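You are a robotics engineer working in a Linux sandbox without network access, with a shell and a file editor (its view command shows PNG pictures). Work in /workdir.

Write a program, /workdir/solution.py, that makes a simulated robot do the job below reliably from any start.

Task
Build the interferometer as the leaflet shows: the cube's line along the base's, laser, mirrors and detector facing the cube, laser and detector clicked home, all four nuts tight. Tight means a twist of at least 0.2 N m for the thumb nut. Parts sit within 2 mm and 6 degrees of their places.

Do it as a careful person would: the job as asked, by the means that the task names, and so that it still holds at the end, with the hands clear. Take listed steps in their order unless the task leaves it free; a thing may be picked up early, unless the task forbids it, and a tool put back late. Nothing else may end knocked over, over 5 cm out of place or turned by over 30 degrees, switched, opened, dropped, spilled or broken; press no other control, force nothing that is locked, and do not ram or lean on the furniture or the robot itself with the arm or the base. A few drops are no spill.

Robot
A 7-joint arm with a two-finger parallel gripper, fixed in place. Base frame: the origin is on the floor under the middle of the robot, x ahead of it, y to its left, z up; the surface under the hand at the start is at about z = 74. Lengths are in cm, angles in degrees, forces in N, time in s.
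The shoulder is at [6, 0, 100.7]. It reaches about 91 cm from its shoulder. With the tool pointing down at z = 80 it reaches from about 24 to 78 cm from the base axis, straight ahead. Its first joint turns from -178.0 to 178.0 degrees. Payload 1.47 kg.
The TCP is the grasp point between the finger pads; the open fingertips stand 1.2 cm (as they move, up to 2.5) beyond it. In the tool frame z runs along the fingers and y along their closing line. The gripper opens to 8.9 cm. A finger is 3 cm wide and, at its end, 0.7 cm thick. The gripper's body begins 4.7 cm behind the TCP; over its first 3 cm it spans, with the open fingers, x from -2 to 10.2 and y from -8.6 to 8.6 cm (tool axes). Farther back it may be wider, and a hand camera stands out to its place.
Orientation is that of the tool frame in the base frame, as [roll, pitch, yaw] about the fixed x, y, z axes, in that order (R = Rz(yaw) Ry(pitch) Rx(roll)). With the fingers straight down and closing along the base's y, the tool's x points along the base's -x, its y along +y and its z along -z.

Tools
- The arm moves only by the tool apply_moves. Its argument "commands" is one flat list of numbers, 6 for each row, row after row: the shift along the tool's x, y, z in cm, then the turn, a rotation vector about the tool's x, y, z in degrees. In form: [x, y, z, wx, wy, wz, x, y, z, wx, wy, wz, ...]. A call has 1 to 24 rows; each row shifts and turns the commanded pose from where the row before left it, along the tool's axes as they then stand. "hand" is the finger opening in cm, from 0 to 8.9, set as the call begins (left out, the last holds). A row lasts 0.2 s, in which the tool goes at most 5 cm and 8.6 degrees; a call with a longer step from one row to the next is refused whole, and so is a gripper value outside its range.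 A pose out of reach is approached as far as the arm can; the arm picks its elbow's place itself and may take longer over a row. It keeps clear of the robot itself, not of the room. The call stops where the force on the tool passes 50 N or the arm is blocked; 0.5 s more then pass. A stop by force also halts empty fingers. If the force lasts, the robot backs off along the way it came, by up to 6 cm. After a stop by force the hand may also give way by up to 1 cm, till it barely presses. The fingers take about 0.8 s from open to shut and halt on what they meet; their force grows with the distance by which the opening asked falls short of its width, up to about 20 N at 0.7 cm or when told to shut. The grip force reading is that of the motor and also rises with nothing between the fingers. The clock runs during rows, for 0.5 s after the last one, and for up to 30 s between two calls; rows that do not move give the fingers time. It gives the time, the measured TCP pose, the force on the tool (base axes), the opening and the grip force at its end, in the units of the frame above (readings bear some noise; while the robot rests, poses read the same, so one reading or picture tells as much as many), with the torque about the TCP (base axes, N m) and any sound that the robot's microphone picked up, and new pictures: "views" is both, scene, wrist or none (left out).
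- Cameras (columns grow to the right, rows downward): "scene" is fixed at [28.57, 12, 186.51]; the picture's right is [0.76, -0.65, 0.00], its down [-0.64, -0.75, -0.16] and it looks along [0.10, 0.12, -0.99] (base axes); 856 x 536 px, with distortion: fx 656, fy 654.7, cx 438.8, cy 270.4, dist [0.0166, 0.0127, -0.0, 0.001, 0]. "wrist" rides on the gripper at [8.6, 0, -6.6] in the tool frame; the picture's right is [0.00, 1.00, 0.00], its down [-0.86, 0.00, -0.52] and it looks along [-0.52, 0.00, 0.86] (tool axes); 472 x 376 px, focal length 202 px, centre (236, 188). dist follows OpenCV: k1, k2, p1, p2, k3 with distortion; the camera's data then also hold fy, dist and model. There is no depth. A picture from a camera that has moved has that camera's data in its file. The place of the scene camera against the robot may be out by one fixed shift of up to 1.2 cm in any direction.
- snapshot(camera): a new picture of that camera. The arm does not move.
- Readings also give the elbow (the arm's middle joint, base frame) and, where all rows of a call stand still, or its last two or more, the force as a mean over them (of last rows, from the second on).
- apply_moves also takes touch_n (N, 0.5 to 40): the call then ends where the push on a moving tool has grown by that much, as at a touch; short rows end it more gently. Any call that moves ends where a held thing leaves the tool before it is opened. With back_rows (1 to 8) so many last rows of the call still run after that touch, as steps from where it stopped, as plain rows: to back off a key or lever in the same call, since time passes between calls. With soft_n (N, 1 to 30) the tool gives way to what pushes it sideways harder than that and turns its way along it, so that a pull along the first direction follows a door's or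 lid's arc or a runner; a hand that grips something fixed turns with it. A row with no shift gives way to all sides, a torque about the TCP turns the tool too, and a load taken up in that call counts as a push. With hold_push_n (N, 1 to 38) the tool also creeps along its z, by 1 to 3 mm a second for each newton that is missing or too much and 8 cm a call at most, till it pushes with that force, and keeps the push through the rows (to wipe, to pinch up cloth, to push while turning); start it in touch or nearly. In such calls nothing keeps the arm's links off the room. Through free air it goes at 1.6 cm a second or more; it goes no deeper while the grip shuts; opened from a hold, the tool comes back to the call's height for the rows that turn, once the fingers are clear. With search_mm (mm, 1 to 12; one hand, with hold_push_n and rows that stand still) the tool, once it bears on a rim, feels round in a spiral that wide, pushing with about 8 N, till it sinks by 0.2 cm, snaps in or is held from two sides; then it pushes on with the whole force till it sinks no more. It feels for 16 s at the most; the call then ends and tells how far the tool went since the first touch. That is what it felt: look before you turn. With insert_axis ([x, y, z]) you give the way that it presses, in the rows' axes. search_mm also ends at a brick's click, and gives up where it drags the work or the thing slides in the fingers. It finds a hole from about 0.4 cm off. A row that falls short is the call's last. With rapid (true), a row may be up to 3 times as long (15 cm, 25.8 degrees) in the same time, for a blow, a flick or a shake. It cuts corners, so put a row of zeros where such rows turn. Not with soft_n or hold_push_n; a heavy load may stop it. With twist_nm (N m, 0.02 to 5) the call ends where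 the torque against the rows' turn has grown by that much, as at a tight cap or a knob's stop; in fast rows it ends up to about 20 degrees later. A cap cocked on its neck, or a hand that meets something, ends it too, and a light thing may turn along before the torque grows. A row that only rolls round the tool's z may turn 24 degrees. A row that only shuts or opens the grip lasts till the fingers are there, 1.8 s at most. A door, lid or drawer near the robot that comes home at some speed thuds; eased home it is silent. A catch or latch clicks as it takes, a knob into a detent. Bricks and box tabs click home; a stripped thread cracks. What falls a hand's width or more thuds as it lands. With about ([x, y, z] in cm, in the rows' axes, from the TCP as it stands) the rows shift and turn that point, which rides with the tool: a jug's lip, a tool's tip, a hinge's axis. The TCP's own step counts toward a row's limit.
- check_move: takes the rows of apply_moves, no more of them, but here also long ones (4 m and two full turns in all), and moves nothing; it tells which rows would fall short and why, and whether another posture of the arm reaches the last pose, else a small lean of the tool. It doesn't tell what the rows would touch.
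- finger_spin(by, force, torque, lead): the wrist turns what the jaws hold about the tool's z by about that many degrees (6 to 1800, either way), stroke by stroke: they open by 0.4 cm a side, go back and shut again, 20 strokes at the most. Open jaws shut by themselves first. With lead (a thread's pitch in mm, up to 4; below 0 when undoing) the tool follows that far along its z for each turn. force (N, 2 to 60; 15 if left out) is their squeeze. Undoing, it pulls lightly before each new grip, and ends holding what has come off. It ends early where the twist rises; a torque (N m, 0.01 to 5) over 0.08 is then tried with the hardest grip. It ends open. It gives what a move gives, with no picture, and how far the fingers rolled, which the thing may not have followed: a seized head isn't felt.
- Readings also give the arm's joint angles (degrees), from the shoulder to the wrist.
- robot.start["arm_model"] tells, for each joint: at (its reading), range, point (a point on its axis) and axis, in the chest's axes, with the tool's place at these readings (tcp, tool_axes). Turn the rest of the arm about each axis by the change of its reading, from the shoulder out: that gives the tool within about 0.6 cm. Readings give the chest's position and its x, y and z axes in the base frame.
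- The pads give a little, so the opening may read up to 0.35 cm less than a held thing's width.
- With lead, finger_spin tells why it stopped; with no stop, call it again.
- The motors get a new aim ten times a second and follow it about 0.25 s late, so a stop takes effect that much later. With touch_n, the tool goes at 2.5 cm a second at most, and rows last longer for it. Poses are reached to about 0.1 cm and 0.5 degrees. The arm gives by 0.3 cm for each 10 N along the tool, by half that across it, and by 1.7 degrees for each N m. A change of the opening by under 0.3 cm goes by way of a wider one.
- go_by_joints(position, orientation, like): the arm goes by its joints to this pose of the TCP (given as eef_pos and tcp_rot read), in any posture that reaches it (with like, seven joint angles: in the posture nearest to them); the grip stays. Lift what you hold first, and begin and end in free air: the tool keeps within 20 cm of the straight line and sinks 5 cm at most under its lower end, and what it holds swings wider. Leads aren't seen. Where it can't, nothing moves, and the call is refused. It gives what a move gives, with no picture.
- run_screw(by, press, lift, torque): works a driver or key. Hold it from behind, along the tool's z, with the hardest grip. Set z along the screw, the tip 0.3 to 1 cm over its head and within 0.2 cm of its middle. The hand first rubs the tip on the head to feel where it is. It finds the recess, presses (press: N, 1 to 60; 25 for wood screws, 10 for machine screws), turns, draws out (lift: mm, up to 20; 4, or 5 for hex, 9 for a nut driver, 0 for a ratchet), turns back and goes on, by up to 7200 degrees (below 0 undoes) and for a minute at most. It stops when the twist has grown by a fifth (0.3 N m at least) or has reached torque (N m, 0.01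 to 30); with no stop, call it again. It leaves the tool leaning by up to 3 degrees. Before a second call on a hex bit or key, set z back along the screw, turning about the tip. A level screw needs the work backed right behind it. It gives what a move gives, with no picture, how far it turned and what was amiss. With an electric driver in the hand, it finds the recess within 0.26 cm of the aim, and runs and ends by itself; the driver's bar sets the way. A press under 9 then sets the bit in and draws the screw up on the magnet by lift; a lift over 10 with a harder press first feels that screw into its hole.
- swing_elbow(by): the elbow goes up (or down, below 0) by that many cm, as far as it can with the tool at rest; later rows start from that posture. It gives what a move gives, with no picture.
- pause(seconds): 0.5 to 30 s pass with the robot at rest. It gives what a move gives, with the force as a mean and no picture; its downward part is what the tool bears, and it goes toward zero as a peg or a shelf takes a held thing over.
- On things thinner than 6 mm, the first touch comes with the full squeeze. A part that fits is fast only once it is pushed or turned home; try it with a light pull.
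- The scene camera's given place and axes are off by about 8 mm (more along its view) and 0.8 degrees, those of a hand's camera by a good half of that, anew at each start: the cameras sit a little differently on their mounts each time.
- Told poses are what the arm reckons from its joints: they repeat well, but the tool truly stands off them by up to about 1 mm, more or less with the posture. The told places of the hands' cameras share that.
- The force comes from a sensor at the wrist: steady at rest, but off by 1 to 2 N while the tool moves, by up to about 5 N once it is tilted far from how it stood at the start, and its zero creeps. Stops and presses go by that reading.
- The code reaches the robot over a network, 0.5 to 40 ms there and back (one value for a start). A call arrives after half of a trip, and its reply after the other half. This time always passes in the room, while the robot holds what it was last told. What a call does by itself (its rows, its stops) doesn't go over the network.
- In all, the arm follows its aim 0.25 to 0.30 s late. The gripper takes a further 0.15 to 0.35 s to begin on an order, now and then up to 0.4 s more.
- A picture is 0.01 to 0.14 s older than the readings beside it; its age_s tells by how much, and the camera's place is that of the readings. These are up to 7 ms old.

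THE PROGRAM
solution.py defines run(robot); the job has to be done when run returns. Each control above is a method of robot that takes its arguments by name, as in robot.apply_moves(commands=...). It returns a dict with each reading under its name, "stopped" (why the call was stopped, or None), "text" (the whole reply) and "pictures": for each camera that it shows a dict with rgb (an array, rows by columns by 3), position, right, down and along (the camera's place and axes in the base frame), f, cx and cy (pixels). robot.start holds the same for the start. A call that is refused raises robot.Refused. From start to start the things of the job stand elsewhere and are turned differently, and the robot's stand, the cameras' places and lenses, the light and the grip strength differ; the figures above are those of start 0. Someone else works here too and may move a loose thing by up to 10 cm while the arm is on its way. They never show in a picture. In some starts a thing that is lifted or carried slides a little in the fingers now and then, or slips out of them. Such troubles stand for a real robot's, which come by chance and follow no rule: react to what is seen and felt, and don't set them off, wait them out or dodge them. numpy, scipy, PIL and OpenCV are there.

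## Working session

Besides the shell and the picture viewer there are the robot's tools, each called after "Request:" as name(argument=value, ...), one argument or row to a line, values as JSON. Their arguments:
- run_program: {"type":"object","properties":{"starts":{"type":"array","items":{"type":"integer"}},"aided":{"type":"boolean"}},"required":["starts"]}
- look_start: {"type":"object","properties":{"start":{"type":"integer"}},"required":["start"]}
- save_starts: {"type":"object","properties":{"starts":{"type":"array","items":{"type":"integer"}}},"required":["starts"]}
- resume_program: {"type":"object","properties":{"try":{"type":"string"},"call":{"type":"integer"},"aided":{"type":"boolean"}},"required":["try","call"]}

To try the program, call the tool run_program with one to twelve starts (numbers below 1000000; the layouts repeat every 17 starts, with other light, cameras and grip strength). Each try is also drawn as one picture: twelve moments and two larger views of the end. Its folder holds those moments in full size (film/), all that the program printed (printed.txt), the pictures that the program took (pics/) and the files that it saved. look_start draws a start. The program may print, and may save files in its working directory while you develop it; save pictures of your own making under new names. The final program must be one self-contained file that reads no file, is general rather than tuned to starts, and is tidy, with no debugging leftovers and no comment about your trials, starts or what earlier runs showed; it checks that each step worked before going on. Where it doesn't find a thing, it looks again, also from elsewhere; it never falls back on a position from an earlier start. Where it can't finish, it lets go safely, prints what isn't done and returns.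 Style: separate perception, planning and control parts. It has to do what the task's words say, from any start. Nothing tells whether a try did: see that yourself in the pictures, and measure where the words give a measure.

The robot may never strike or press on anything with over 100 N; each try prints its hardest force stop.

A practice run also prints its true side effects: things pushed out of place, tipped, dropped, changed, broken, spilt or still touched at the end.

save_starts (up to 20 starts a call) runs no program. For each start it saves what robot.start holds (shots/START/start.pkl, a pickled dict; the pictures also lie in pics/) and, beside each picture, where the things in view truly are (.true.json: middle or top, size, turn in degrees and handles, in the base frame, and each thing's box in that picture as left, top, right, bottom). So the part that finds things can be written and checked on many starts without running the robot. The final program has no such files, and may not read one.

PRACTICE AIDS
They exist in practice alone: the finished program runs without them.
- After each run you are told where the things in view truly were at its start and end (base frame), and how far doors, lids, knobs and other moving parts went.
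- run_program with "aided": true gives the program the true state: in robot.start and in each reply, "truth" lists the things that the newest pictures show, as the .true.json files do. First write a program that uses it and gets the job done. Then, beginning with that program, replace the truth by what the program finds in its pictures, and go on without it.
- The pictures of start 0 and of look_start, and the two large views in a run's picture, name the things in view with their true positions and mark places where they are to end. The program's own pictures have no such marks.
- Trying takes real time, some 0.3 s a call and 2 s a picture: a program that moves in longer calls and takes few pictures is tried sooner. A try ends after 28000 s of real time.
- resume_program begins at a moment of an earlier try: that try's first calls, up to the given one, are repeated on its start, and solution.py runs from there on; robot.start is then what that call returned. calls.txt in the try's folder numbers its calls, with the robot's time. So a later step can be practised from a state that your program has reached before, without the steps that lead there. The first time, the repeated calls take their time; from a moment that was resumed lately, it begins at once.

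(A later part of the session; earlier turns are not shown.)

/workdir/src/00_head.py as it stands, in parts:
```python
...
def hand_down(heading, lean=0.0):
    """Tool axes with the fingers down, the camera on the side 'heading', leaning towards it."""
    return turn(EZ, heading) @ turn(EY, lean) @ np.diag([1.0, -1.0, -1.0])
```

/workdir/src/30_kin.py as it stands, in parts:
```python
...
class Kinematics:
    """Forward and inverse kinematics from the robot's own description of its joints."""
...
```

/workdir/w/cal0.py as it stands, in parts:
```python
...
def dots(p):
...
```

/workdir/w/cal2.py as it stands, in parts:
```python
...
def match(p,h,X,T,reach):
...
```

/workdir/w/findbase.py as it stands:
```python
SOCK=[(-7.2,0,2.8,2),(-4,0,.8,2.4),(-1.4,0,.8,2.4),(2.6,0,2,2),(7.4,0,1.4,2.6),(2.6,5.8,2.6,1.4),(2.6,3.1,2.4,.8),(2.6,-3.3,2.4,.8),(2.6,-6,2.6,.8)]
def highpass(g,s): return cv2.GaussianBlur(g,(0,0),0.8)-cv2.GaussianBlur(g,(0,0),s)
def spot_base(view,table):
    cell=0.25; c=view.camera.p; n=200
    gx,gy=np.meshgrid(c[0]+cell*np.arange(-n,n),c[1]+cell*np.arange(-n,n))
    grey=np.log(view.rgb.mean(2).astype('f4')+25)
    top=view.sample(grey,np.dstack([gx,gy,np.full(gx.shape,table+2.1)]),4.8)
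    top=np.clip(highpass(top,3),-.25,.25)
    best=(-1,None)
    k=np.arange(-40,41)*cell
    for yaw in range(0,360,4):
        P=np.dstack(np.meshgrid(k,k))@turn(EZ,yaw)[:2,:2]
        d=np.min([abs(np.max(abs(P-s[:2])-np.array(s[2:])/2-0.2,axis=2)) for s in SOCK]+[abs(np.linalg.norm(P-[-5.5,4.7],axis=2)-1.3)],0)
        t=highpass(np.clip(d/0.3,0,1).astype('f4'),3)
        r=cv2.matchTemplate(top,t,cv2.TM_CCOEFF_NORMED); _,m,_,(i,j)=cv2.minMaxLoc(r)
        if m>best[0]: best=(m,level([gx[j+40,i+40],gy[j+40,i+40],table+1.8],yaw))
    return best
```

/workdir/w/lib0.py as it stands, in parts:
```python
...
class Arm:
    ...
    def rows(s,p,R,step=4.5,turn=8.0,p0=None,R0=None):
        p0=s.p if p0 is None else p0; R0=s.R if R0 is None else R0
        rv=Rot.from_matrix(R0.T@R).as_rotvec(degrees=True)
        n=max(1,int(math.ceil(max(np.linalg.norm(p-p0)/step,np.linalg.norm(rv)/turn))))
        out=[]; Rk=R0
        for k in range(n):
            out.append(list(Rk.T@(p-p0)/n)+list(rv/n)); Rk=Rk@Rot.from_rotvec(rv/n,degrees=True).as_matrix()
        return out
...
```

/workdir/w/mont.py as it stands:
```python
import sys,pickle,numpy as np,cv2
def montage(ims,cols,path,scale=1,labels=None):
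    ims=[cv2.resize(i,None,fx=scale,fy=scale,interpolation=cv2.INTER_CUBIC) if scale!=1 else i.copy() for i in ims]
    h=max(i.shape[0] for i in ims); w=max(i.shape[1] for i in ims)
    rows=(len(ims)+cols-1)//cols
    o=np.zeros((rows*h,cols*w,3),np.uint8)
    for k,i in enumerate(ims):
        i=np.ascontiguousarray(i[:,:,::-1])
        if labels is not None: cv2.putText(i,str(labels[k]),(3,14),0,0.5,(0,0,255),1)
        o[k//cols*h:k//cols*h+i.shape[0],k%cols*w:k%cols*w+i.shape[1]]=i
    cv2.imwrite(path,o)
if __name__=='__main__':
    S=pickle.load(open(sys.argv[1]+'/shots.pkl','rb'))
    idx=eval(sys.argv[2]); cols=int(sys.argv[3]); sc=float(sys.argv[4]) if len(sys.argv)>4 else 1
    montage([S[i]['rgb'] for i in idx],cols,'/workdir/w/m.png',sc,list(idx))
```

Request:
run_program(
  starts=[0,1,2,3,4,5,6,7,8,9,10,11],
  aided=true,
)

```text
start 0: the program ran to its end; ended at 72 s after 46 calls; force stops 0; side effects: none; picture: runs/006_start0/film.png
truly, at the start (base frame, cm): beam splitter cube middle [22.3, 58.4, 75.1], turned 139.0 degrees; aperture slide middle [8.1, 54.6, 75.4], turned 159.0 degrees; lens slide middle [15.3, 36.9, 75.4], turned -31.0 degrees; mirror mount middle [35.1, 34.1, 74.9], turned -10.0 degrees; mirror mount middle [17.9, 33.5, 74.9], turned -135.0 degrees; wave plate slide middle [26.2, 42.4, 76.2], turned -16.0 degrees; filter slide middle [34.6, 41.4, 74.4], turned -169.0 degrees; drying cartridge middle [24.6, 50.1, 75.1], turned -45.0 degrees; housing wall middle [37.5, 53.0, 75.8], turned -50.0 degrees; clear lid middle [73.0, 14.3, 75.3], turned -49.0 degrees; corner sleeve middle [32.3, 24.5, 75.8], turned -38.0 degrees; corner sleeve middle [63.1, 35.8, 75.8], turned 38.0 degrees; corner sleeve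 middle [55.4, 3.7, 76.2], turned -71.0 degrees; corner sleeve middle [69.7, -13.7, 75.8], turned -172.0 degrees; laser module middle [20.8, 44.9, 76.1], turned -142.0 degrees; detector module middle [39.5, 22.5, 75.4], turned -83.0 degrees
truly, at the end (base frame, cm): beam splitter cube middle [22.3, 58.4, 75.1], turned 139.0 degrees; aperture slide middle [8.1, 54.6, 75.4], turned 159.0 degrees; lens slide middle [15.3, 36.9, 75.4], turned -31.0 degrees; mirror mount middle [35.1, 34.1, 74.9], turned -10.0 degrees; mirror mount middle [17.9, 33.5, 74.9], turned -135.0 degrees; wave plate slide middle [26.2, 42.4, 76.2], turned -16.0 degrees; filter slide middle [34.6, 41.4, 74.4], turned -169.0 degrees; drying cartridge middle [24.6, 50.1, 75.1], turned -45.0 degrees; housing wall middle [37.5, 53.0, 75.8], turned -50.0 degrees; clear lid middle [73.0, 14.3, 75.3], turned -49.0 degrees; corner sleeve middle [32.3, 24.5, 75.8], turned -38.0 degrees; corner sleeve middle [63.1, 35.8, 75.8], turned 38.0 degrees; corner sleeve middle [55.4, 3.7, 76.2], turned -71.0 degrees; corner sleeve middle [69.7, -13.7, 75.8], turned -172.0 degrees; laser module middle [20.8, 44.9, 76.1], turned -142.0 degrees; detector module middle [39.5, 22.5, 75.4], turned -83.0 degrees
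[50.56 29.31 75.74] -44.73 [ 0.01  0.46 -0.76] 47 0.11

start 1: the program ran to its end; ended at 71 s after 48 calls; force stops 0; side effects: none; picture: runs/006_start1/film.png
truly, at the start (base frame, cm): beam splitter cube middle [18.2, 40.0, 75.1], turned 178.0 degrees; aperture slide middle [46.1, 53.1, 75.4], turned -173.0 degrees; lens slide middle [21.4, 69.9, 75.4], turned 177.0 degrees; mirror mount middle [32.6, 38.7, 76.2], turned -137.0 degrees; mirror mount middle [13.7, 44.7, 75.4], turned -126.0 degrees; wave plate slide middle [42.1, 43.3, 75.4], turned -127.0 degrees; filter slide middle [18.9, 63.6, 75.4], turned 153.0 degrees; drying cartridge middle [33.8, 27.0, 75.3], turned 10.0 degrees; housing wall middle [40.5, 66.2, 75.8], turned -125.0 degrees; clear lid middle [80.2, 15.6, 75.3], turned -49.0 degrees; corner sleeve middle [59.8, 48.3, 75.8], turned 160.0 degrees; corner sleeve middle [57.7, -0.9, 75.8], turned 31.0 degrees; corner sleeve middle [73.9, -13.6, 75.8], turned -40.0 degrees; corner sleeve middle [67.1, 7.9, 76.2], turned -176.0 degrees; laser module middle [53.4, 53.7, 75.3], turned 138.0 degrees; detector module middle [46.1, 47.0, 75.4], turned 0.0 degrees
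truly, at the end (base frame, cm): beam splitter cube middle [18.2, 40.0, 75.1], turned 178.0 degrees; aperture slide middle [46.1, 53.1, 75.4], turned -173.0 degrees; lens slide middle [21.4, 69.9, 75.4], turned 177.0 degrees; mirror mount middle [32.6, 38.7, 76.2], turned -137.0 degrees; mirror mount middle [13.7, 44.7, 75.4], turned -126.0 degrees; wave plate slide middle [42.1, 43.3, 75.4], turned -127.0 degrees; filter slide middle [18.9, 63.6, 75.4], turned 153.0 degrees; drying cartridge middle [33.8, 27.0, 75.3], turned 10.0 degrees; housing wall middle [40.5, 66.2, 75.8], turned -125.0 degrees; clear lid middle [80.2, 15.6, 75.3], turned -49.0 degrees; corner sleeve middle [59.8, 48.3, 75.8], turned 160.0 degrees; corner sleeve middle [57.7, -0.9, 75.8], turned 31.0 degrees; corner sleeve middle [73.9, -13.6, 75.8], turned -40.0 degrees; corner sleeve middle [67.1, 7.9, 76.2], turned -176.0 degrees; laser module middle [53.4, 53.7, 75.3], turned 138.0 degrees; detector module middle [46.1, 47.0, 75.4], turned 0.0 degrees
[54.15 32.9  75.78] -45.64 [-0.24 -0.28  0.06] 46 0.12

start 2: the program ran to its end; ended at 73 s after 48 calls; force stops 0; side effects: none; picture: runs/006_start2/film.png
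truly, at the start (base frame, cm): beam splitter cube middle [4.5, 72.3, 75.1], turned 140.0 degrees; aperture slide middle [19.7, 75.5, 75.4], turned -93.0 degrees; lens slide middle [-3.6, 64.4, 75.4], turned -154.0 degrees; mirror mount middle [-4.2, 55.8, 75.4], turned 75.0 degrees; mirror mount middle [8.9, 42.1, 75.4], turned -60.0 degrees; wave plate slide middle [10.6, 60.7, 76.2], turned -134.0 degrees; filter slide middle [19.9, 37.1, 75.4], turned 116.0 degrees; drying cartridge middle [-8.9, 61.9, 75.3], turned -116.0 degrees; housing wall middle [31.5, 63.6, 75.8], turned 40.0 degrees; clear lid middle [76.8, 18.3, 75.3], turned -54.0 degrees; corner sleeve middle [33.2, 21.4, 75.8], turned 74.0 degrees; corner sleeve middle [27.6, 24.5, 75.8], turned -164.0 degrees; corner sleeve middle [46.8, 4.1, 75.8], turned -113.0 degrees; corner sleeve middle [53.8, 30.3, 75.8], turned 121.0 degrees; laser module middle [22.6, 30.6, 75.3], turned 97.0 degrees; detector module middle [25.3, 75.7, 75.4], turned 114.0 degrees
truly, at the end (base frame, cm): beam splitter cube middle [4.5, 72.3, 75.1], turned 140.0 degrees; aperture slide middle [19.7, 75.5, 75.4], turned -93.0 degrees; filter slide middle [19.9, 37.1, 75.4], turned 116.0 degrees; housing wall middle [31.5, 63.6, 75.8], turned 40.0 degrees; clear lid middle [76.8, 18.3, 75.3], turned -54.0 degrees; corner sleeve middle [33.2, 21.4, 75.8], turned 74.0 degrees; corner sleeve middle [27.6, 24.5, 75.8], turned -164.0 degrees; corner sleeve middle [46.8, 4.1, 75.8], turned -113.0 degrees; corner sleeve middle [53.8, 30.3, 75.8], turned 121.0 degrees; laser module middle [22.6, 30.6, 75.3], turned 97.0 degrees; detector module middle [25.3, 75.7, 75.4], turned 114.0 degrees; thumb nut middle [35.4, 26.8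, 74.7], turned -94.0 degrees; thumb nut middle [46.1, 18.3, 75.1], turned -102.0 degrees; thumb nut middle [48.7, 14.0, 75.1], turned -69.0 degrees; thumb nut middle [62.1, 2.9, 74.9], turned 29.0 degrees; interferometer base middle [40.0, 40.0, 77.3], turned -45.0 degrees
[39.9  40.02 75.68] -45.16 [ 0.15  0.59 -0.22] 47 0.11

start 3: the program ran to its end; ended at 80 s after 53 calls; force stops 0; side effects: none; picture: runs/006_start3/film.png
truly, at the start (base frame, cm): beam splitter cube middle [28.2, 0.9, 75.1], turned 8.0 degrees; aperture slide middle [52.6, 8.2, 75.4], turned -160.0 degrees; lens slide middle [47.4, 7.3, 75.4], turned 10.0 degrees; mirror mount middle [25.7, 19.4, 75.4], turned 102.0 degrees; mirror mount middle [58.2, -13.7, 75.4], turned 29.0 degrees; wave plate slide middle [32.7, -18.2, 75.4], turned 103.0 degrees; filter slide middle [26.4, 29.6, 75.4], turned 3.0 degrees; drying cartridge middle [31.5, 11.9, 76.1], turned 144.0 degrees; housing wall middle [61.9, 24.6, 75.8], turned -22.0 degrees; clear lid middle [51.8, -40.5, 75.3], turned -94.0 degrees; corner sleeve middle [34.3, -1.7, 75.8], turned -85.0 degrees; corner sleeve middle [30.5, -33.5, 76.2], turned -23.0 degrees; corner sleeve middle [31.6, -13.4, 75.8], turned 161.0 degrees; corner sleeve middle [26.5, -21.4, 75.8], turned -152.0 degrees; laser module middle [34.1, -6.7, 75.3], turned -14.0 degrees; detector module middle [31.7, 7.4, 76.2], turned 1.0 degrees
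truly, at the end (base frame, cm): beam splitter cube middle [28.2, 0.9, 75.1], turned 8.0 degrees; aperture slide middle [52.6, 8.2, 75.4], turned -160.0 degrees; lens slide middle [47.4, 7.3, 75.4], turned 10.0 degrees; mirror mount middle [25.7, 19.4, 75.4], turned 102.0 degrees; mirror mount middle [58.2, -13.7, 75.4], turned 29.0 degrees; wave plate slide middle [32.7, -18.2, 75.4], turned 103.0 degrees; filter slide middle [26.4, 29.6, 75.4], turned 3.0 degrees; drying cartridge middle [31.5, 11.9, 76.1], turned 144.0 degrees; housing wall middle [61.9, 24.6, 75.8], turned -22.0 degrees; clear lid middle [51.8, -40.5, 75.3], turned -94.0 degrees; corner sleeve middle [34.3, -1.7, 75.8], turned -85.0 degrees; corner sleeve middle [30.5, -33.5, 76.2], turned -23.0 degrees; corner sleeve middle [31.6, -13.4, 75.8], turned 161.0 degrees; laser module middle [34.1, -6.7, 75.3], turned -14.0 degrees; detector module middle [31.7, 7.4, 76.2], turned 1.0 degrees; thumb nut middle [28.6, -8.3, 74.7], turned -88.0 degrees
[ 46.42 -10.01  75.74] -90.12 [-0.13  0.24 -0.87] 45 0.11

start 4: the program ran to its end; ended at 85 s after 55 calls; force stops 0; side effects: none; picture: runs/006_start4/film.png
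truly, at the start (base frame, cm): beam splitter cube middle [45.1, 12.5, 75.1], turned 125.0 degrees; aperture slide middle [39.8, 23.3, 75.4], turned -11.0 degrees; lens slide middle [39.7, 35.7, 75.4], turned 135.0 degrees; mirror mount middle [60.1, 26.1, 74.9], turned 70.0 degrees; mirror mount middle [45.4, 6.3, 75.4], turned 131.0 degrees; wave plate slide middle [58.4, 48.9, 75.4], turned 90.0 degrees; filter slide middle [45.5, 49.2, 75.4], turned 4.0 degrees; drying cartridge middle [41.8, 20.9, 75.1], turned 84.0 degrees; housing wall middle [81.4, 30.7, 75.8], turned 3.0 degrees; clear lid middle [68.6, -26.6, 75.3], turned -91.0 degrees; corner sleeve middle [47.5, -6.9, 75.8], turned 67.0 degrees; corner sleeve middle [73.6, 2.3, 75.8], turned 34.0 degrees; corner sleeve middle [50.8, -32.5, 76.2], turned -121.0 degrees; corner sleeve middle [63.0, -45.3, 75.8], turned -83.0 degrees; laser module middle [52.3, 49.0, 75.3], turned -132.0 degrees; detector module middle [73.7, 7.4, 75.4], turned 37.0 degrees
truly, at the end (base frame, cm): beam splitter cube middle [45.1, 12.5, 75.1], turned 125.0 degrees; aperture slide middle [39.8, 23.3, 75.4], turned -11.0 degrees; lens slide middle [39.7, 35.7, 75.4], turned 135.0 degrees; mirror mount middle [60.1, 26.1, 74.9], turned 70.0 degrees; mirror mount middle [45.4, 6.3, 75.4], turned 131.0 degrees; wave plate slide middle [58.4, 48.9, 75.4], turned 90.0 degrees; filter slide middle [45.5, 49.2, 75.4], turned 4.0 degrees; drying cartridge middle [41.8, 20.9, 75.1], turned 84.0 degrees; housing wall middle [81.4, 30.7, 75.8], turned 3.0 degrees; clear lid middle [68.6, -26.6, 75.3], turned -91.0 degrees; corner sleeve middle [47.5, -6.9, 75.8], turned 67.0 degrees; corner sleeve middle [73.6, 2.3, 75.8],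 turned 34.0 degrees; corner sleeve middle [50.8, -32.5, 76.2], turned -121.0 degrees; corner sleeve middle [63.0, -45.3, 75.8], turned -83.0 degrees; laser module middle [52.3, 49.0, 75.3], turned -132.0 degrees; detector module middle [73.7, 7.4, 75.4], turned 37.0 degrees
[61.47  0.08 75.78] -89.95 [-0.11 -0.21 -0.51] 46 0.09

start 5: the program ran to its end; ended at 69 s after 46 calls; force stops 0; side effects: none; picture: runs/006_start5/film.png
truly, at the start (base frame, cm): beam splitter cube middle [13.4, 35.8, 75.1], turned -65.0 degrees; aperture slide middle [9.8, 63.7, 75.4], turned -101.0 degrees; lens slide middle [35.7, 41.6, 75.2], turned -55.0 degrees; mirror mount middle [17.4, 67.6, 75.4], turned -75.0 degrees; mirror mount middle [33.7, 26.6, 75.4], turned 23.0 degrees; wave plate slide middle [29.7, 32.5, 74.4], turned -47.0 degrees; filter slide middle [7.2, 54.3, 75.4], turned -110.0 degrees; drying cartridge middle [27.1, 28.0, 75.3], turned 152.0 degrees; housing wall middle [32.4, 62.8, 75.8], turned 130.0 degrees; clear lid middle [71.1, 16.6, 75.3], turned -45.0 degrees; corner sleeve middle [51.3, 6.0, 76.2], turned -56.0 degrees; corner sleeve middle [42.2, 19.3, 75.8], turned -140.0 degrees; corner sleeve middle [48.7, 8.5, 76.2], turned -13.0 degrees; corner sleeve middle [55.6, -6.3, 75.8], turned 40.0 degrees; laser module middle [38.3, 23.3, 75.3], turned 150.0 degrees; detector module middle [33.4, 20.8, 75.4], turned 138.0 degrees
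truly, at the end (base frame, cm): beam splitter cube middle [13.4, 35.8, 75.1], turned -65.0 degrees; aperture slide middle [9.8, 63.7, 75.4], turned -101.0 degrees; lens slide middle [35.7, 41.6, 75.2], turned -55.0 degrees; mirror mount middle [17.4, 67.6, 75.4], turned -75.0 degrees; mirror mount middle [33.7, 26.6, 75.4], turned 23.0 degrees; wave plate slide middle [29.7, 32.5, 74.4], turned -47.0 degrees; filter slide middle [7.2, 54.3, 75.4], turned -110.0 degrees; drying cartridge middle [27.1, 28.0, 75.3], turned 152.0 degrees; housing wall middle [32.4, 62.8, 75.8], turned 130.0 degrees; clear lid middle [71.1, 16.6, 75.3], turned -45.0 degrees; corner sleeve middle [51.3, 6.0, 76.2], turned -56.0 degrees; corner sleeve middle [42.2, 19.3, 75.8], turned -140.0 degrees; corner sleeve middle [48.7, 8.5, 76.2], turned -13.0 degrees; corner sleeve middle [55.6, -6.3, 75.8], turned 40.0 degrees; laser module middle [38.3, 23.3, 75.3], turned 150.0 degrees; detector module middle [33.4, 20.8, 75.4], turned 138.0 degrees
[47.1  32.94 75.79] -45.68 [ 0.16 -0.09 -1.  ] 47 0.11

start 6: the program ran to its end; ended at 82 s after 53 calls; force stops 0; side effects: none; picture: runs/006_start6/film.png
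truly, at the start (base frame, cm): beam splitter cube middle [36.3, 25.9, 75.1], turned -129.0 degrees; aperture slide middle [39.7, 5.0, 75.4], turned -68.0 degrees; lens slide middle [53.7, 38.6, 75.4], turned -138.0 degrees; mirror mount middle [40.8, 14.2, 74.9], turned -10.0 degrees; mirror mount middle [71.7, 3.9, 75.4], turned 66.0 degrees; wave plate slide middle [43.5, -5.2, 75.4], turned -102.0 degrees; filter slide middle [40.3, 31.2, 76.2], turned -166.0 degrees; drying cartridge middle [54.0, 31.1, 75.1], turned 98.0 degrees; housing wall middle [65.1, 29.6, 75.8], turned -85.0 degrees; clear lid middle [66.4, -30.0, 75.3], turned 85.0 degrees; corner sleeve middle [35.4, -25.7, 75.8], turned -140.0 degrees; corner sleeve middle [44.0, 4.6, 75.8], turned 179.0 degrees; corner sleeve middle [53.1, -47.3, 75.8], turned -163.0 degrees; corner sleeve middle [53.0, -34.9, 75.8], turned 129.0 degrees; laser module middle [45.0, 46.5, 75.3], turned 158.0 degrees; detector module middle [52.4, 20.9, 75.8], turned -172.0 degrees
truly, at the end (base frame, cm): beam splitter cube middle [36.3, 25.9, 75.1], turned -129.0 degrees; aperture slide middle [39.7, 5.0, 75.4], turned -68.0 degrees; lens slide middle [53.7, 38.6, 75.4], turned -138.0 degrees; mirror mount middle [40.8, 14.2, 74.9], turned -10.0 degrees; mirror mount middle [71.7, 3.9, 75.4], turned 66.0 degrees; wave plate slide middle [43.5, -5.2, 75.4], turned -102.0 degrees; filter slide middle [40.3, 31.2, 76.2], turned -166.0 degrees; drying cartridge middle [54.0, 31.1, 75.1], turned 98.0 degrees; housing wall middle [65.1, 29.6, 75.8], turned -85.0 degrees; clear lid middle [66.4, -30.0, 75.3], turned 85.0 degrees; corner sleeve middle [35.4, -25.7, 75.8], turned -140.0 degrees; corner sleeve middle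 [44.0, 4.6, 75.8], turned 179.0 degrees; corner sleeve middle [53.1, -47.3, 75.8], turned -163.0 degrees; corner sleeve middle [53.0, -34.9, 75.8], turned 129.0 degrees; laser module middle [45.0, 46.5, 75.3], turned 158.0 degrees; detector module middle [52.4, 20.9, 75.8], turned -172.0 degrees
[ 5.657e+01 -6.000e-02  7.569e+01] -90.18 [-0.16 -0.51  0.73] 46 0.11

start 7: the program ran to its end; ended at 70 s after 48 calls; force stops 0; side effects: none; picture: runs/006_start7/film.png
truly, at the start (base frame, cm): beam splitter cube middle [11.2, 69.9, 75.1], turned 112.0 degrees; aperture slide middle [38.0, 28.5, 75.4], turned -71.0 degrees; lens slide middle [13.7, 63.9, 75.4], turned 176.0 degrees; mirror mount middle [29.7, 66.2, 75.4], turned -74.0 degrees; mirror mount middle [28.4, 48.6, 76.2], turned -25.0 degrees; wave plate slide middle [42.6, 31.8, 75.4], turned -154.0 degrees; filter slide middle [9.6, 56.4, 75.4], turned -86.0 degrees; drying cartridge middle [19.8, 45.9, 75.3], turned -54.0 degrees; housing wall middle [44.2, 72.9, 75.8], turned -157.0 degrees; clear lid middle [76.6, 23.7, 75.3], turned -47.0 degrees; corner sleeve middle [46.9, 18.5, 75.8], turned -131.0 degrees; corner sleeve middle [48.4, 24.7, 75.8], turned 177.0 degrees; corner sleeve middle [50.6, 17.1, 75.8], turned 125.0 degrees; corner sleeve middle [60.8, 21.5, 76.2], turned 82.0 degrees; laser module middle [23.5, 41.6, 75.3], turned -5.0 degrees; detector module middle [28.2, 37.1, 75.4], turned 4.0 degrees
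truly, at the end (base frame, cm): aperture slide middle [38.0, 28.5, 75.4], turned -71.0 degrees; wave plate slide middle [42.6, 31.8, 75.4], turned -154.0 degrees; housing wall middle [44.2, 72.9, 75.8], turned -157.0 degrees; clear lid middle [76.6, 23.7, 75.3], turned -47.0 degrees; corner sleeve middle [46.9, 18.5, 75.8], turned -131.0 degrees; corner sleeve middle [48.4, 24.7, 75.8], turned 177.0 degrees; corner sleeve middle [50.6, 17.1, 75.8], turned 125.0 degrees; corner sleeve middle [60.8, 21.5, 76.2], turned 82.0 degrees; laser module middle [23.5, 41.6, 75.3], turned -5.0 degrees; detector module middle [28.2, 37.1, 75.4], turned 4.0 degrees; thumb nut middle [66.4, 7.2, 75.1], turned -44.0 degrees; thumb nut middle [82.5, 0.9, 74.7], turned 113.0 degrees; thumb nut middle [73.1, -3.1, 74.7], turned 9.0 degrees; thumb nut middle [63.1, 11.5, 75.1], turned -7.0 degrees; interferometer base middle [54.1, 40.0, 77.3], turned -45.0 degrees; pocketed optics board middle [27.5, 52.2, 74.6], turned -40.0 degrees
[54.1  40.02 75.74] -45.01 [-0.1   0.09 -0.33] 47 0.12

start 8: the program ran to its end; ended at 72 s after 50 calls; force stops 0; side effects: none; picture: runs/006_start8/film.png
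truly, at the start (base frame, cm): beam splitter cube middle [27.7, 34.6, 75.1], turned 75.0 degrees; aperture slide middle [24.7, 23.7, 75.4], turned -22.0 degrees; lens slide middle [26.6, 19.1, 75.4], turned 157.0 degrees; mirror mount middle [37.8, 38.5, 75.4], turned -163.0 degrees; mirror mount middle [62.0, 0.0, 75.4], turned -9.0 degrees; wave plate slide middle [29.8, -2.9, 75.4], turned 177.0 degrees; filter slide middle [26.6, 27.9, 74.4], turned 18.0 degrees; drying cartridge middle [31.9, 2.2, 75.3], turned 122.0 degrees; housing wall middle [61.8, 27.0, 75.8], turned 69.0 degrees; clear lid middle [57.3, -46.2, 75.3], turned 1.0 degrees; corner sleeve middle [40.0, -46.1, 76.2], turned -112.0 degrees; corner sleeve middle [36.3, -48.9, 76.2], turned 167.0 degrees; corner sleeve middle [28.0, -22.4, 75.8], turned -24.0 degrees; corner sleeve middle [30.0, -15.3, 75.8], turned -114.0 degrees; laser module middle [33.7, -7.3, 75.3], turned 136.0 degrees; detector module middle [27.2, 2.3, 75.4], turned -40.0 degrees
truly, at the end (base frame, cm): beam splitter cube middle [27.7, 34.6, 75.1], turned 75.0 degrees; aperture slide middle [24.7, 23.7, 75.4], turned -22.0 degrees; lens slide middle [26.6, 19.1, 75.4], turned 157.0 degrees; mirror mount middle [62.0, 0.0, 75.4], turned -9.0 degrees; wave plate slide middle [29.8, -2.9, 75.4], turned 177.0 degrees; filter slide middle [26.6, 27.9, 74.4], turned 18.0 degrees; drying cartridge middle [31.9, 2.2, 75.3], turned 122.0 degrees; housing wall middle [61.8, 27.0, 75.8], turned 69.0 degrees; clear lid middle [57.3, -46.2, 75.3], turned 1.0 degrees; corner sleeve middle [40.0, -46.1, 76.2], turned -112.0 degrees; corner sleeve middle [36.3, -48.9, 76.2], turned 167.0 degrees; corner sleeve middle [28.0,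 -22.4, 75.8], turned -24.0 degrees; corner sleeve middle [30.0, -15.3, 75.8], turned -114.0 degrees; laser module middle [33.7, -7.3, 75.3], turned 136.0 degrees; detector module middle [27.2, 2.3, 75.4], turned -40.0 degrees; thumb nut middle [27.3, -10.7, 74.7], turned -132.0 degrees
[ 46.51 -10.08  75.76] -89.09 [-0.06 -0.36 -0.15] 47 0.12

start 9: the program ran to its end; ended at 69 s after 46 calls; force stops 0; side effects: none; picture: runs/006_start9/film.png
truly, at the start (base frame, cm): beam splitter cube middle [39.4, 32.8, 75.1], turned -2.0 degrees; aperture slide middle [35.3, 18.6, 75.4], turned 104.0 degrees; lens slide middle [33.0, 34.8, 74.4], turned 63.0 degrees; mirror mount middle [29.6, 22.3, 75.4], turned -43.0 degrees; mirror mount middle [21.3, 26.6, 76.2], turned -128.0 degrees; filter slide middle [31.4, 15.5, 75.4], turned 27.0 degrees; housing wall middle [38.1, 50.7, 75.8], turned -40.0 degrees; clear lid middle [78.9, 8.1, 75.3], turned -47.0 degrees; corner sleeve middle [76.9, -18.0, 75.8], turned 105.0 degrees; corner sleeve middle [69.1, -6.8, 76.2], turned -176.0 degrees; corner sleeve middle [44.0, 12.1, 75.8], turned 14.0 degrees; corner sleeve middle [55.6, -12.4, 75.8], turned -146.0 degrees; laser module middle [38.1, 12.2, 75.3], turned -111.0 degrees; thumb nut middle [44.7, 5.4, 74.7], turned -35.0 degrees; thumb nut middle [69.5, -21.2, 74.7], turned 7.0 degrees; thumb nut middle [51.9, -1.6, 75.1], turned -138.0 degrees
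truly, at the end (base frame, cm): beam splitter cube middle [39.4, 32.8, 75.1], turned -2.0 degrees; aperture slide middle [35.3, 18.6, 75.4], turned 104.0 degrees; lens slide middle [33.0, 34.8, 74.4], turned 63.0 degrees; mirror mount middle [29.6, 22.3, 75.4], turned -43.0 degrees; mirror mount middle [21.3, 26.6, 76.2], turned -128.0 degrees; wave plate slide middle [10.3, 53.8, 75.4], turned 79.0 degrees; filter slide middle [31.4, 15.5, 75.4], turned 27.0 degrees; drying cartridge middle [26.9, 44.3, 75.3], turned 82.0 degrees; housing wall middle [38.1, 50.7, 75.8], turned -40.0 degrees; clear lid middle [78.9, 8.1, 75.3], turned -47.0 degrees; corner sleeve middle [76.9, -18.0, 75.8], turned 105.0 degrees; corner sleeve middle [69.1, -6.8, 76.2], turned -176.0 degrees; corner sleeve middle [44.0, 12.1, 75.8], turned 14.0 degrees; corner sleeve middle [55.6, -12.4, 75.8], turned -146.0 degrees; laser module middle [38.1, 12.2, 75.3], turned -111.0 degrees; detector module middle [19.3, 50.4, 75.4], turned -154.0 degrees
[50.57 22.24 75.77] -44.85 [-0.08 -0.74 -0.39] 46 0.13

start 10: the program ran to its end; ended at 70 s after 46 calls; force stops 0; side effects: none; picture: runs/006_start10/film.png
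truly, at the start (base frame, cm): beam splitter cube middle [34.5, 27.6, 75.1], turned 65.0 degrees; aperture slide middle [1.4, 52.6, 74.4], turned -139.0 degrees; lens slide middle [46.1, 54.6, 75.4], turned 151.0 degrees; mirror mount middle [9.7, 40.8, 75.4], turned 130.0 degrees; mirror mount middle [22.8, 34.2, 75.4], turned 34.0 degrees; wave plate slide middle [39.4, 16.6, 75.4], turned 30.0 degrees; filter slide middle [0.3, 58.3, 75.4], turned -7.0 degrees; drying cartridge middle [34.0, 15.5, 75.3], turned -173.0 degrees; housing wall middle [28.1, 64.4, 75.8], turned -52.0 degrees; clear lid middle [71.5, 18.7, 75.3], turned -45.0 degrees; corner sleeve middle [61.1, 37.8, 75.8], turned 136.0 degrees; corner sleeve middle [53.8, -5.5, 75.8], turned -70.0 degrees; corner sleeve middle [41.1, 21.4, 75.8], turned -123.0 degrees; corner sleeve middle [60.1, 28.1, 75.8], turned -63.0 degrees; laser module middle [28.2, 32.0, 75.3], turned -123.0 degrees; detector module middle [18.7, 74.6, 75.4], turned -41.0 degrees
truly, at the end (base frame, cm): beam splitter cube middle [34.5, 27.6, 75.1], turned 65.0 degrees; aperture slide middle [1.4, 52.6, 74.4], turned -139.0 degrees; lens slide middle [46.1, 54.6, 75.4], turned 151.0 degrees; mirror mount middle [9.7, 40.8, 75.4], turned 130.0 degrees; mirror mount middle [22.8, 34.2, 75.4], turned 34.0 degrees; wave plate slide middle [39.4, 16.6, 75.4], turned 30.0 degrees; filter slide middle [0.3, 58.3, 75.4], turned -7.0 degrees; drying cartridge middle [34.0, 15.5, 75.3], turned -173.0 degrees; housing wall middle [28.1, 64.4, 75.8], turned -52.0 degrees; clear lid middle [71.5, 18.7, 75.3], turned -45.0 degrees; corner sleeve middle [61.1, 37.8, 75.8], turned 136.0 degrees; corner sleeve middle [53.8, -5.5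, 75.8], turned -70.0 degrees; corner sleeve middle [41.1, 21.4, 75.8], turned -123.0 degrees; corner sleeve middle [60.1, 28.1, 75.8], turned -63.0 degrees; laser module middle [28.2, 32.0, 75.3], turned -123.0 degrees; detector module middle [18.7, 74.6, 75.4], turned -41.0 degrees
[43.46 36.3  75.79] -44.85 [0.46 0.19 0.32] 47 0.12

start 11: the program ran to its end; ended at 71 s after 46 calls; force stops 0; side effects: none; picture: runs/006_start11/film.png
truly, at the start (base frame, cm): beam splitter cube middle [13.3, 45.6, 75.1], turned 102.0 degrees; aperture slide middle [40.3, 42.6, 74.4], turned 158.0 degrees; lens slide middle [35.8, 25.7, 75.4], turned 38.0 degrees; mirror mount middle [33.3, 31.1, 75.4], turned 178.0 degrees; mirror mount middle [69.5, 40.3, 75.4], turned -125.0 degrees; wave plate slide middle [41.4, 15.6, 75.4], turned 53.0 degrees; filter slide middle [43.2, 54.1, 75.4], turned -70.0 degrees; drying cartridge middle [38.2, 28.4, 75.3], turned 125.0 degrees; housing wall middle [29.1, 65.4, 75.8], turned -54.0 degrees; clear lid middle [85.1, 21.4, 75.3], turned -129.0 degrees; corner sleeve middle [50.7, 16.6, 75.8], turned 163.0 degrees; corner sleeve middle [75.2, -11.1, 75.8], turned 163.0 degrees; corner sleeve middle [62.6, -7.2, 75.8], turned -21.0 degrees; corner sleeve middle [72.0, 6.1, 76.2], turned -27.0 degrees; laser module middle [38.1, 22.5, 75.3], turned -136.0 degrees; detector module middle [48.1, 48.5, 75.4], turned 105.0 degrees
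truly, at the end (base frame, cm): aperture slide middle [40.3, 42.6, 74.4], turned 158.0 degrees; lens slide middle [35.8, 25.7, 75.4], turned 38.0 degrees; mirror mount middle [33.3, 31.1, 75.4], turned 178.0 degrees; mirror mount middle [69.5, 40.3, 75.4], turned -125.0 degrees; wave plate slide middle [41.4, 15.6, 75.4], turned 53.0 degrees; filter slide middle [43.2, 54.1, 75.4], turned -70.0 degrees; drying cartridge middle [38.2, 28.4, 75.3], turned 125.0 degrees; housing wall middle [29.1, 65.4, 75.8], turned -54.0 degrees; clear lid middle [85.1, 21.4, 75.3], turned -129.0 degrees; corner sleeve middle [50.7, 16.6, 75.8], turned 163.0 degrees; corner sleeve middle [75.2, -11.1, 75.8], turned 163.0 degrees; corner sleeve middle [62.6, -7.2, 75.8], turned -21.0 degrees; corner sleeve middle [72.0, 6.1, 76.2], turned -27.0 degrees; laser module middle [38.1, 22.5, 75.3], turned -136.0 degrees; detector module middle [48.1, 48.5, 75.4], turned 105.0 degrees; thumb nut middle [43.9, 19.9, 74.7], turned -94.0 degrees
[54.07 32.89 75.73] -45.27 [-0.54 -0.15  0.07] 46 0.15
```

Request:
run_program(
  starts=[12,13,14,15,16],
  aided=true,
)

```text
start 12: the program ran to its end; ended at 69 s after 48 calls; force stops 0; side effects: none; picture: runs/007_start12/film.png
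truly, at the start (base frame, cm): beam splitter cube middle [20.8, 44.4, 75.9], turned 120.0 degrees; aperture slide middle [29.3, 29.4, 75.4], turned -22.0 degrees; lens slide middle [45.2, 51.2, 75.4], turned -33.0 degrees; mirror mount middle [28.7, 22.8, 75.4], turned 128.0 degrees; mirror mount middle [31.4, 43.3, 74.9], turned -83.0 degrees; wave plate slide middle [11.0, 40.3, 75.4], turned 82.0 degrees; filter slide middle [20.0, 27.8, 75.4], turned 58.0 degrees; drying cartridge middle [6.6, 62.1, 75.3], turned -37.0 degrees; housing wall middle [31.8, 56.6, 75.8], turned -45.0 degrees; clear lid middle [86.2, 18.5, 75.3], turned 56.0 degrees; corner sleeve middle [64.2, 29.4, 75.8], turned -139.0 degrees; corner sleeve middle [42.3, 18.7, 75.8], turned -30.0 degrees; corner sleeve middle [69.8, 24.9, 75.8], turned 20.0 degrees; corner sleeve middle [59.1, 10.4, 76.2], turned -53.0 degrees; laser module middle [17.7, 31.9, 75.3], turned 76.0 degrees; detector module middle [23.1, 40.3, 76.2], turned -70.0 degrees
truly, at the end (base frame, cm): aperture slide middle [29.3, 29.4, 75.4], turned -22.0 degrees; lens slide middle [45.2, 51.2, 75.4], turned -33.0 degrees; mirror mount middle [28.7, 22.8, 75.4], turned 128.0 degrees; wave plate slide middle [11.0, 40.3, 75.4], turned 82.0 degrees; filter slide middle [20.0, 27.8, 75.4], turned 58.0 degrees; housing wall middle [31.8, 56.6, 75.8], turned -45.0 degrees; clear lid middle [86.2, 18.5, 75.3], turned 56.0 degrees; corner sleeve middle [64.2, 29.4, 75.8], turned -139.0 degrees; corner sleeve middle [42.3, 18.7, 75.8], turned -30.0 degrees; corner sleeve middle [69.8, 24.9, 75.8], turned 20.0 degrees; corner sleeve middle [59.1, 10.4, 76.2], turned -53.0 degrees; laser module middle [17.7, 31.9, 75.3],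 turned 76.0 degrees; thumb nut middle [35.6, 23.4, 74.7], turned 150.0 degrees; thumb nut middle [59.2, -10.0, 74.7], turned -23.0 degrees; thumb nut middle [80.9, -7.6, 74.7], turned -153.0 degrees; thumb nut middle [82.5, -2.3, 74.7], turned -41.0 degrees
[47.04 32.87 75.76] -45.12 [ 0.16  0.13 -0.75] 47 0.09

start 13: the program ran to its end; ended at 69 s after 46 calls; force stops 0; side effects: none; picture: runs/007_start13/film.png
truly, at the start (base frame, cm): beam splitter cube middle [29.4, 25.9, 75.1], turned -117.0 degrees; aperture slide middle [27.1, 66.2, 75.4], turned -23.0 degrees; lens slide middle [23.9, 22.2, 75.4], turned -90.0 degrees; mirror mount middle [-2.6, 48.6, 75.4], turned 109.0 degrees; mirror mount middle [31.2, 16.3, 75.4], turned -105.0 degrees; wave plate slide middle [7.3, 60.9, 75.4], turned 32.0 degrees; filter slide middle [21.5, 25.9, 75.4], turned -180.0 degrees; drying cartridge middle [23.5, 63.2, 75.3], turned 0.0 degrees; housing wall middle [30.7, 49.6, 75.8], turned 137.0 degrees; clear lid middle [70.6, 12.6, 75.3], turned -41.0 degrees; corner sleeve middle [62.1, -13.8, 75.8], turned -102.0 degrees; corner sleeve middle [49.4, 10.1, 76.2], turned 17.0 degrees; corner sleeve middle [40.2, 8.3, 75.8], turned -18.0 degrees; corner sleeve middle [72.9, -7.3, 75.8], turned 36.0 degrees; laser module middle [4.2, 40.0, 75.3], turned 179.0 degrees; detector module middle [17.5, 34.5, 76.2], turned -50.0 degrees
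truly, at the end (base frame, cm): beam splitter cube middle [29.4, 25.9, 75.1], turned -117.0 degrees; aperture slide middle [27.1, 66.2, 75.4], turned -23.0 degrees; lens slide middle [23.9, 22.2, 75.4], turned -90.0 degrees; mirror mount middle [-2.6, 48.6, 75.4], turned 109.0 degrees; mirror mount middle [31.2, 16.3, 75.4], turned -105.0 degrees; wave plate slide middle [7.3, 60.9, 75.4], turned 32.0 degrees; filter slide middle [21.5, 25.9, 75.4], turned -180.0 degrees; drying cartridge middle [23.5, 63.2, 75.3], turned 0.0 degrees; housing wall middle [30.7, 49.6, 75.8], turned 137.0 degrees; clear lid middle [70.6, 12.6, 75.3], turned -41.0 degrees; corner sleeve middle [62.1, -13.8, 75.8], turned -102.0 degrees; corner sleeve middle [49.4, 10.1, 76.2], turned 17.0 degrees; corner sleeve middle [40.2, 8.3, 75.8], turned -18.0 degrees; corner sleeve middle [72.9, -7.3, 75.8], turned 36.0 degrees; laser module middle [4.2, 40.0, 75.3], turned 179.0 degrees; detector module middle [17.5, 34.5, 76.2], turned -50.0 degrees
[43.52 29.36 75.75] -44.94 [-0.33 -0.02 -0.38] 47 0.1

start 14: the program ran to its end; ended at 66 s after 46 calls; force stops 0; side effects: none; picture: runs/007_start14/film.png
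truly, at the start (base frame, cm): beam splitter cube middle [-0.5, 57.0, 75.1], turned 133.0 degrees; aperture slide middle [31.1, 20.7, 75.4], turned 42.0 degrees; lens slide middle [40.1, 48.9, 75.4], turned -79.0 degrees; mirror mount middle [18.1, 29.1, 75.4], turned -148.0 degrees; mirror mount middle [24.4, 27.8, 75.4], turned 12.0 degrees; wave plate slide middle [6.2, 56.4, 76.2], turned 108.0 degrees; filter slide middle [25.1, 38.6, 74.4], turned 48.0 degrees; drying cartridge middle [16.9, 70.0, 75.3], turned 133.0 degrees; housing wall middle [28.1, 61.3, 75.8], turned -47.0 degrees; clear lid middle [63.0, 19.2, 75.3], turned -45.0 degrees; corner sleeve middle [27.9, 23.9, 75.8], turned -15.0 degrees; corner sleeve middle [40.4, 15.5, 75.8], turned -48.0 degrees; corner sleeve middle [36.1, 19.2, 75.8], turned -15.0 degrees; corner sleeve middle [59.7, -4.5, 76.2], turned -173.0 degrees; laser module middle [47.6, 44.6, 75.3], turned -42.0 degrees; detector module middle [6.4, 38.8, 75.4], turned -19.0 degrees
truly, at the end (base frame, cm): beam splitter cube middle [-0.5, 57.0, 75.1], turned 133.0 degrees; aperture slide middle [31.1, 20.7, 75.4], turned 42.0 degrees; lens slide middle [40.1, 48.9, 75.4], turned -79.0 degrees; mirror mount middle [18.1, 29.1, 75.4], turned -148.0 degrees; mirror mount middle [24.4, 27.8, 75.4], turned 12.0 degrees; wave plate slide middle [6.2, 56.4, 76.2], turned 108.0 degrees; filter slide middle [25.1, 38.6, 74.4], turned 48.0 degrees; drying cartridge middle [16.9, 70.0, 75.3], turned 133.0 degrees; housing wall middle [28.1, 61.3, 75.8], turned -47.0 degrees; clear lid middle [63.0, 19.2, 75.3], turned -45.0 degrees; corner sleeve middle [27.9, 23.9, 75.8], turned -15.0 degrees; corner sleeve middle [40.4, 15.5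, 75.8], turned -48.0 degrees; corner sleeve middle [36.1, 19.2, 75.8], turned -15.0 degrees; corner sleeve middle [59.7, -4.5, 76.2], turned -173.0 degrees; laser module middle [47.6, 44.6, 75.3], turned -42.0 degrees; detector module middle [6.4, 38.8, 75.4], turned -19.0 degrees
[39.95 32.93 75.76] -45.29 [0.2  0.03 0.  ] 47 0.11

start 15: the program ran to its end; ended at 66 s after 46 calls; force stops 0; side effects: none; picture: runs/007_start15/film.png
truly, at the start (base frame, cm): beam splitter cube middle [11.1, 31.1, 75.1], turned -104.0 degrees; aperture slide middle [4.1, 67.3, 75.4], turned -122.0 degrees; lens slide middle [20.0, 24.3, 75.4], turned 29.0 degrees; mirror mount middle [33.7, 20.5, 75.4], turned -39.0 degrees; mirror mount middle [3.8, 40.6, 74.9], turned -130.0 degrees; wave plate slide middle [29.9, 23.3, 75.4], turned 122.0 degrees; filter slide middle [12.9, 68.2, 75.4], turned -6.0 degrees; drying cartridge middle [17.2, 27.9, 75.3], turned 104.0 degrees; housing wall middle [24.9, 55.8, 75.8], turned -49.0 degrees; clear lid middle [75.2, 15.4, 75.3], turned -130.0 degrees; corner sleeve middle [55.4, 36.5, 75.8], turned -13.0 degrees; corner sleeve middle [63.7, 0.0, 76.2], turned 95.0 degrees; corner sleeve middle [39.2, 16.5, 75.8], turned 79.0 degrees; corner sleeve middle [51.2, -7.9, 75.8], turned -24.0 degrees; laser module middle [34.5, 14.8, 75.3], turned 42.0 degrees; detector module middle [5.8, 62.4, 75.4], turned -16.0 degrees
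truly, at the end (base frame, cm): beam splitter cube middle [11.1, 31.1, 75.1], turned -104.0 degrees; aperture slide middle [4.1, 67.3, 75.4], turned -122.0 degrees; lens slide middle [20.0, 24.3, 75.4], turned 29.0 degrees; mirror mount middle [33.7, 20.5, 75.4], turned -39.0 degrees; mirror mount middle [3.8, 40.6, 74.9], turned -130.0 degrees; wave plate slide middle [29.9, 23.3, 75.4], turned 122.0 degrees; filter slide middle [12.9, 68.2, 75.4], turned -6.0 degrees; drying cartridge middle [17.2, 27.9, 75.3], turned 104.0 degrees; housing wall middle [24.9, 55.8, 75.8], turned -49.0 degrees; clear lid middle [75.2, 15.4, 75.3], turned -130.0 degrees; corner sleeve middle [55.4, 36.5, 75.8], turned -13.0 degrees; corner sleeve middle [63.7, 0.0, 76.2], turned 95.0 degrees; corner sleeve middle [39.2, 16.5, 75.8], turned 79.0 degrees; corner sleeve middle [51.2, -7.9, 75.8], turned -24.0 degrees; laser module middle [34.5, 14.8, 75.3], turned 42.0 degrees; detector module middle [5.8, 62.4, 75.4], turned -16.0 degrees
[39.8  32.92 75.72] -45.41 [ 0.16 -0.05 -0.11] 47 0.11

start 16: the program ran to its end; ended at 68 s after 46 calls; force stops 0; side effects: none; picture: runs/007_start16/film.png
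truly, at the start (base frame, cm): beam splitter cube middle [31.9, 20.7, 75.1], turned -40.0 degrees; aperture slide middle [6.0, 64.8, 75.4], turned 30.0 degrees; lens slide middle [11.5, 38.0, 75.4], turned -77.0 degrees; mirror mount middle [5.7, 46.6, 74.9], turned -114.0 degrees; mirror mount middle [18.7, 30.8, 75.4], turned -52.0 degrees; wave plate slide middle [36.9, 48.2, 75.4], turned -85.0 degrees; filter slide middle [31.5, 38.2, 75.4], turned 129.0 degrees; drying cartridge middle [28.6, 23.4, 75.3], turned -132.0 degrees; housing wall middle [36.6, 72.3, 75.8], turned -4.0 degrees; clear lid middle [72.9, 17.3, 75.3], turned -41.0 degrees; corner sleeve middle [65.2, -13.8, 75.8], turned -45.0 degrees; corner sleeve middle [56.9, -6.1, 75.8], turned 35.0 degrees; corner sleeve middle [67.0, 0.2, 76.2], turned -175.0 degrees; corner sleeve middle [51.5, 5.6, 76.2], turned 157.0 degrees; laser module middle [9.2, 55.3, 75.8], turned -90.0 degrees; detector module middle [17.2, 34.5, 75.4], turned 56.0 degrees
truly, at the end (base frame, cm): beam splitter cube middle [31.9, 20.7, 75.1], turned -40.0 degrees; aperture slide middle [6.0, 64.8, 75.4], turned 30.0 degrees; lens slide middle [11.5, 38.0, 75.4], turned -77.0 degrees; mirror mount middle [5.7, 46.6, 74.9], turned -114.0 degrees; mirror mount middle [18.7, 30.8, 75.4], turned -52.0 degrees; wave plate slide middle [36.9, 48.2, 75.4], turned -85.0 degrees; filter slide middle [31.5, 38.2, 75.4], turned 129.0 degrees; drying cartridge middle [28.6, 23.4, 75.3], turned -132.0 degrees; housing wall middle [36.6, 72.3, 75.8], turned -4.0 degrees; clear lid middle [72.9, 17.3, 75.3], turned -41.0 degrees; corner sleeve middle [65.2, -13.8, 75.8], turned -45.0 degrees; corner sleeve middle [56.9, -6.1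, 75.8], turned 35.0 degrees; corner sleeve middle [67.0, 0.2, 76.2], turned -175.0 degrees; corner sleeve middle [51.5, 5.6, 76.2], turned 157.0 degrees; laser module middle [9.2, 55.3, 75.8], turned -90.0 degrees; detector module middle [17.2, 34.5, 75.4], turned 56.0 degrees
[47.01 32.94 75.76] -44.76 [0.48 0.19 0.34] 47 0.1
```

```bash
cd /workdir; mkdir -p data; for s in $(seq 0 16); do cp runs/00[67]_start$s/shots.pkl data/s$s.pkl; done; rm -rf runs/00[67]_start*/pics runs/00[67]_start*/shots.pkl; cat > w/truth.py <<'E'
import pickle,numpy as np
T={}
for s in range(17):
    d=pickle.load(open(f'data/s{s}.pkl','rb')); u={}
    for l in d['log']:
        for t in l['truth'] or []:
            u[(t['name'],tuple(t['centre']))]={k:v for k,v in t.items() if k!='box'}
    T[s]=list(u.values())
pickle.dump(T,open('data/truth.pkl','wb'))
seen=set()
for s in T:
    for t in T[s]:
        if t['name'] not in seen and t['name'] not in [x['name'] for x in T[0][:16]]: seen.add(t['name']); print(s,t)
print([len(T[s]) for s in T])
print([(s,t['centre'],t['tilt']) for s in T for t in T[s] if t['name']=='thumb nut' and t['tilt']>0])
E
python3 w/truth.py; df -h /workdir | tail -1; python3 - <<'E'
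import sys; sys.path.insert(0,'w')
from mont import *
d=pickle.load(open('data/s4.pkl','rb'))
L=[l for l in d['log'] if l['tag']=='grip']; print([l['width'] for l in L])
montage([l['pic']['rgb'][150:] for l in L],3,'w/m.png',1.3)
E
```

```text
[17, 16, 16, 17, 16, 16, 17, 16, 16, 19, 16, 16, 16, 16, 17, 17, 17]
[]
/dev/vda        252G  1.9G   80G   3% /
[8.88, 5.99, 4.0, 2.41, 0.81, 0.0]
```

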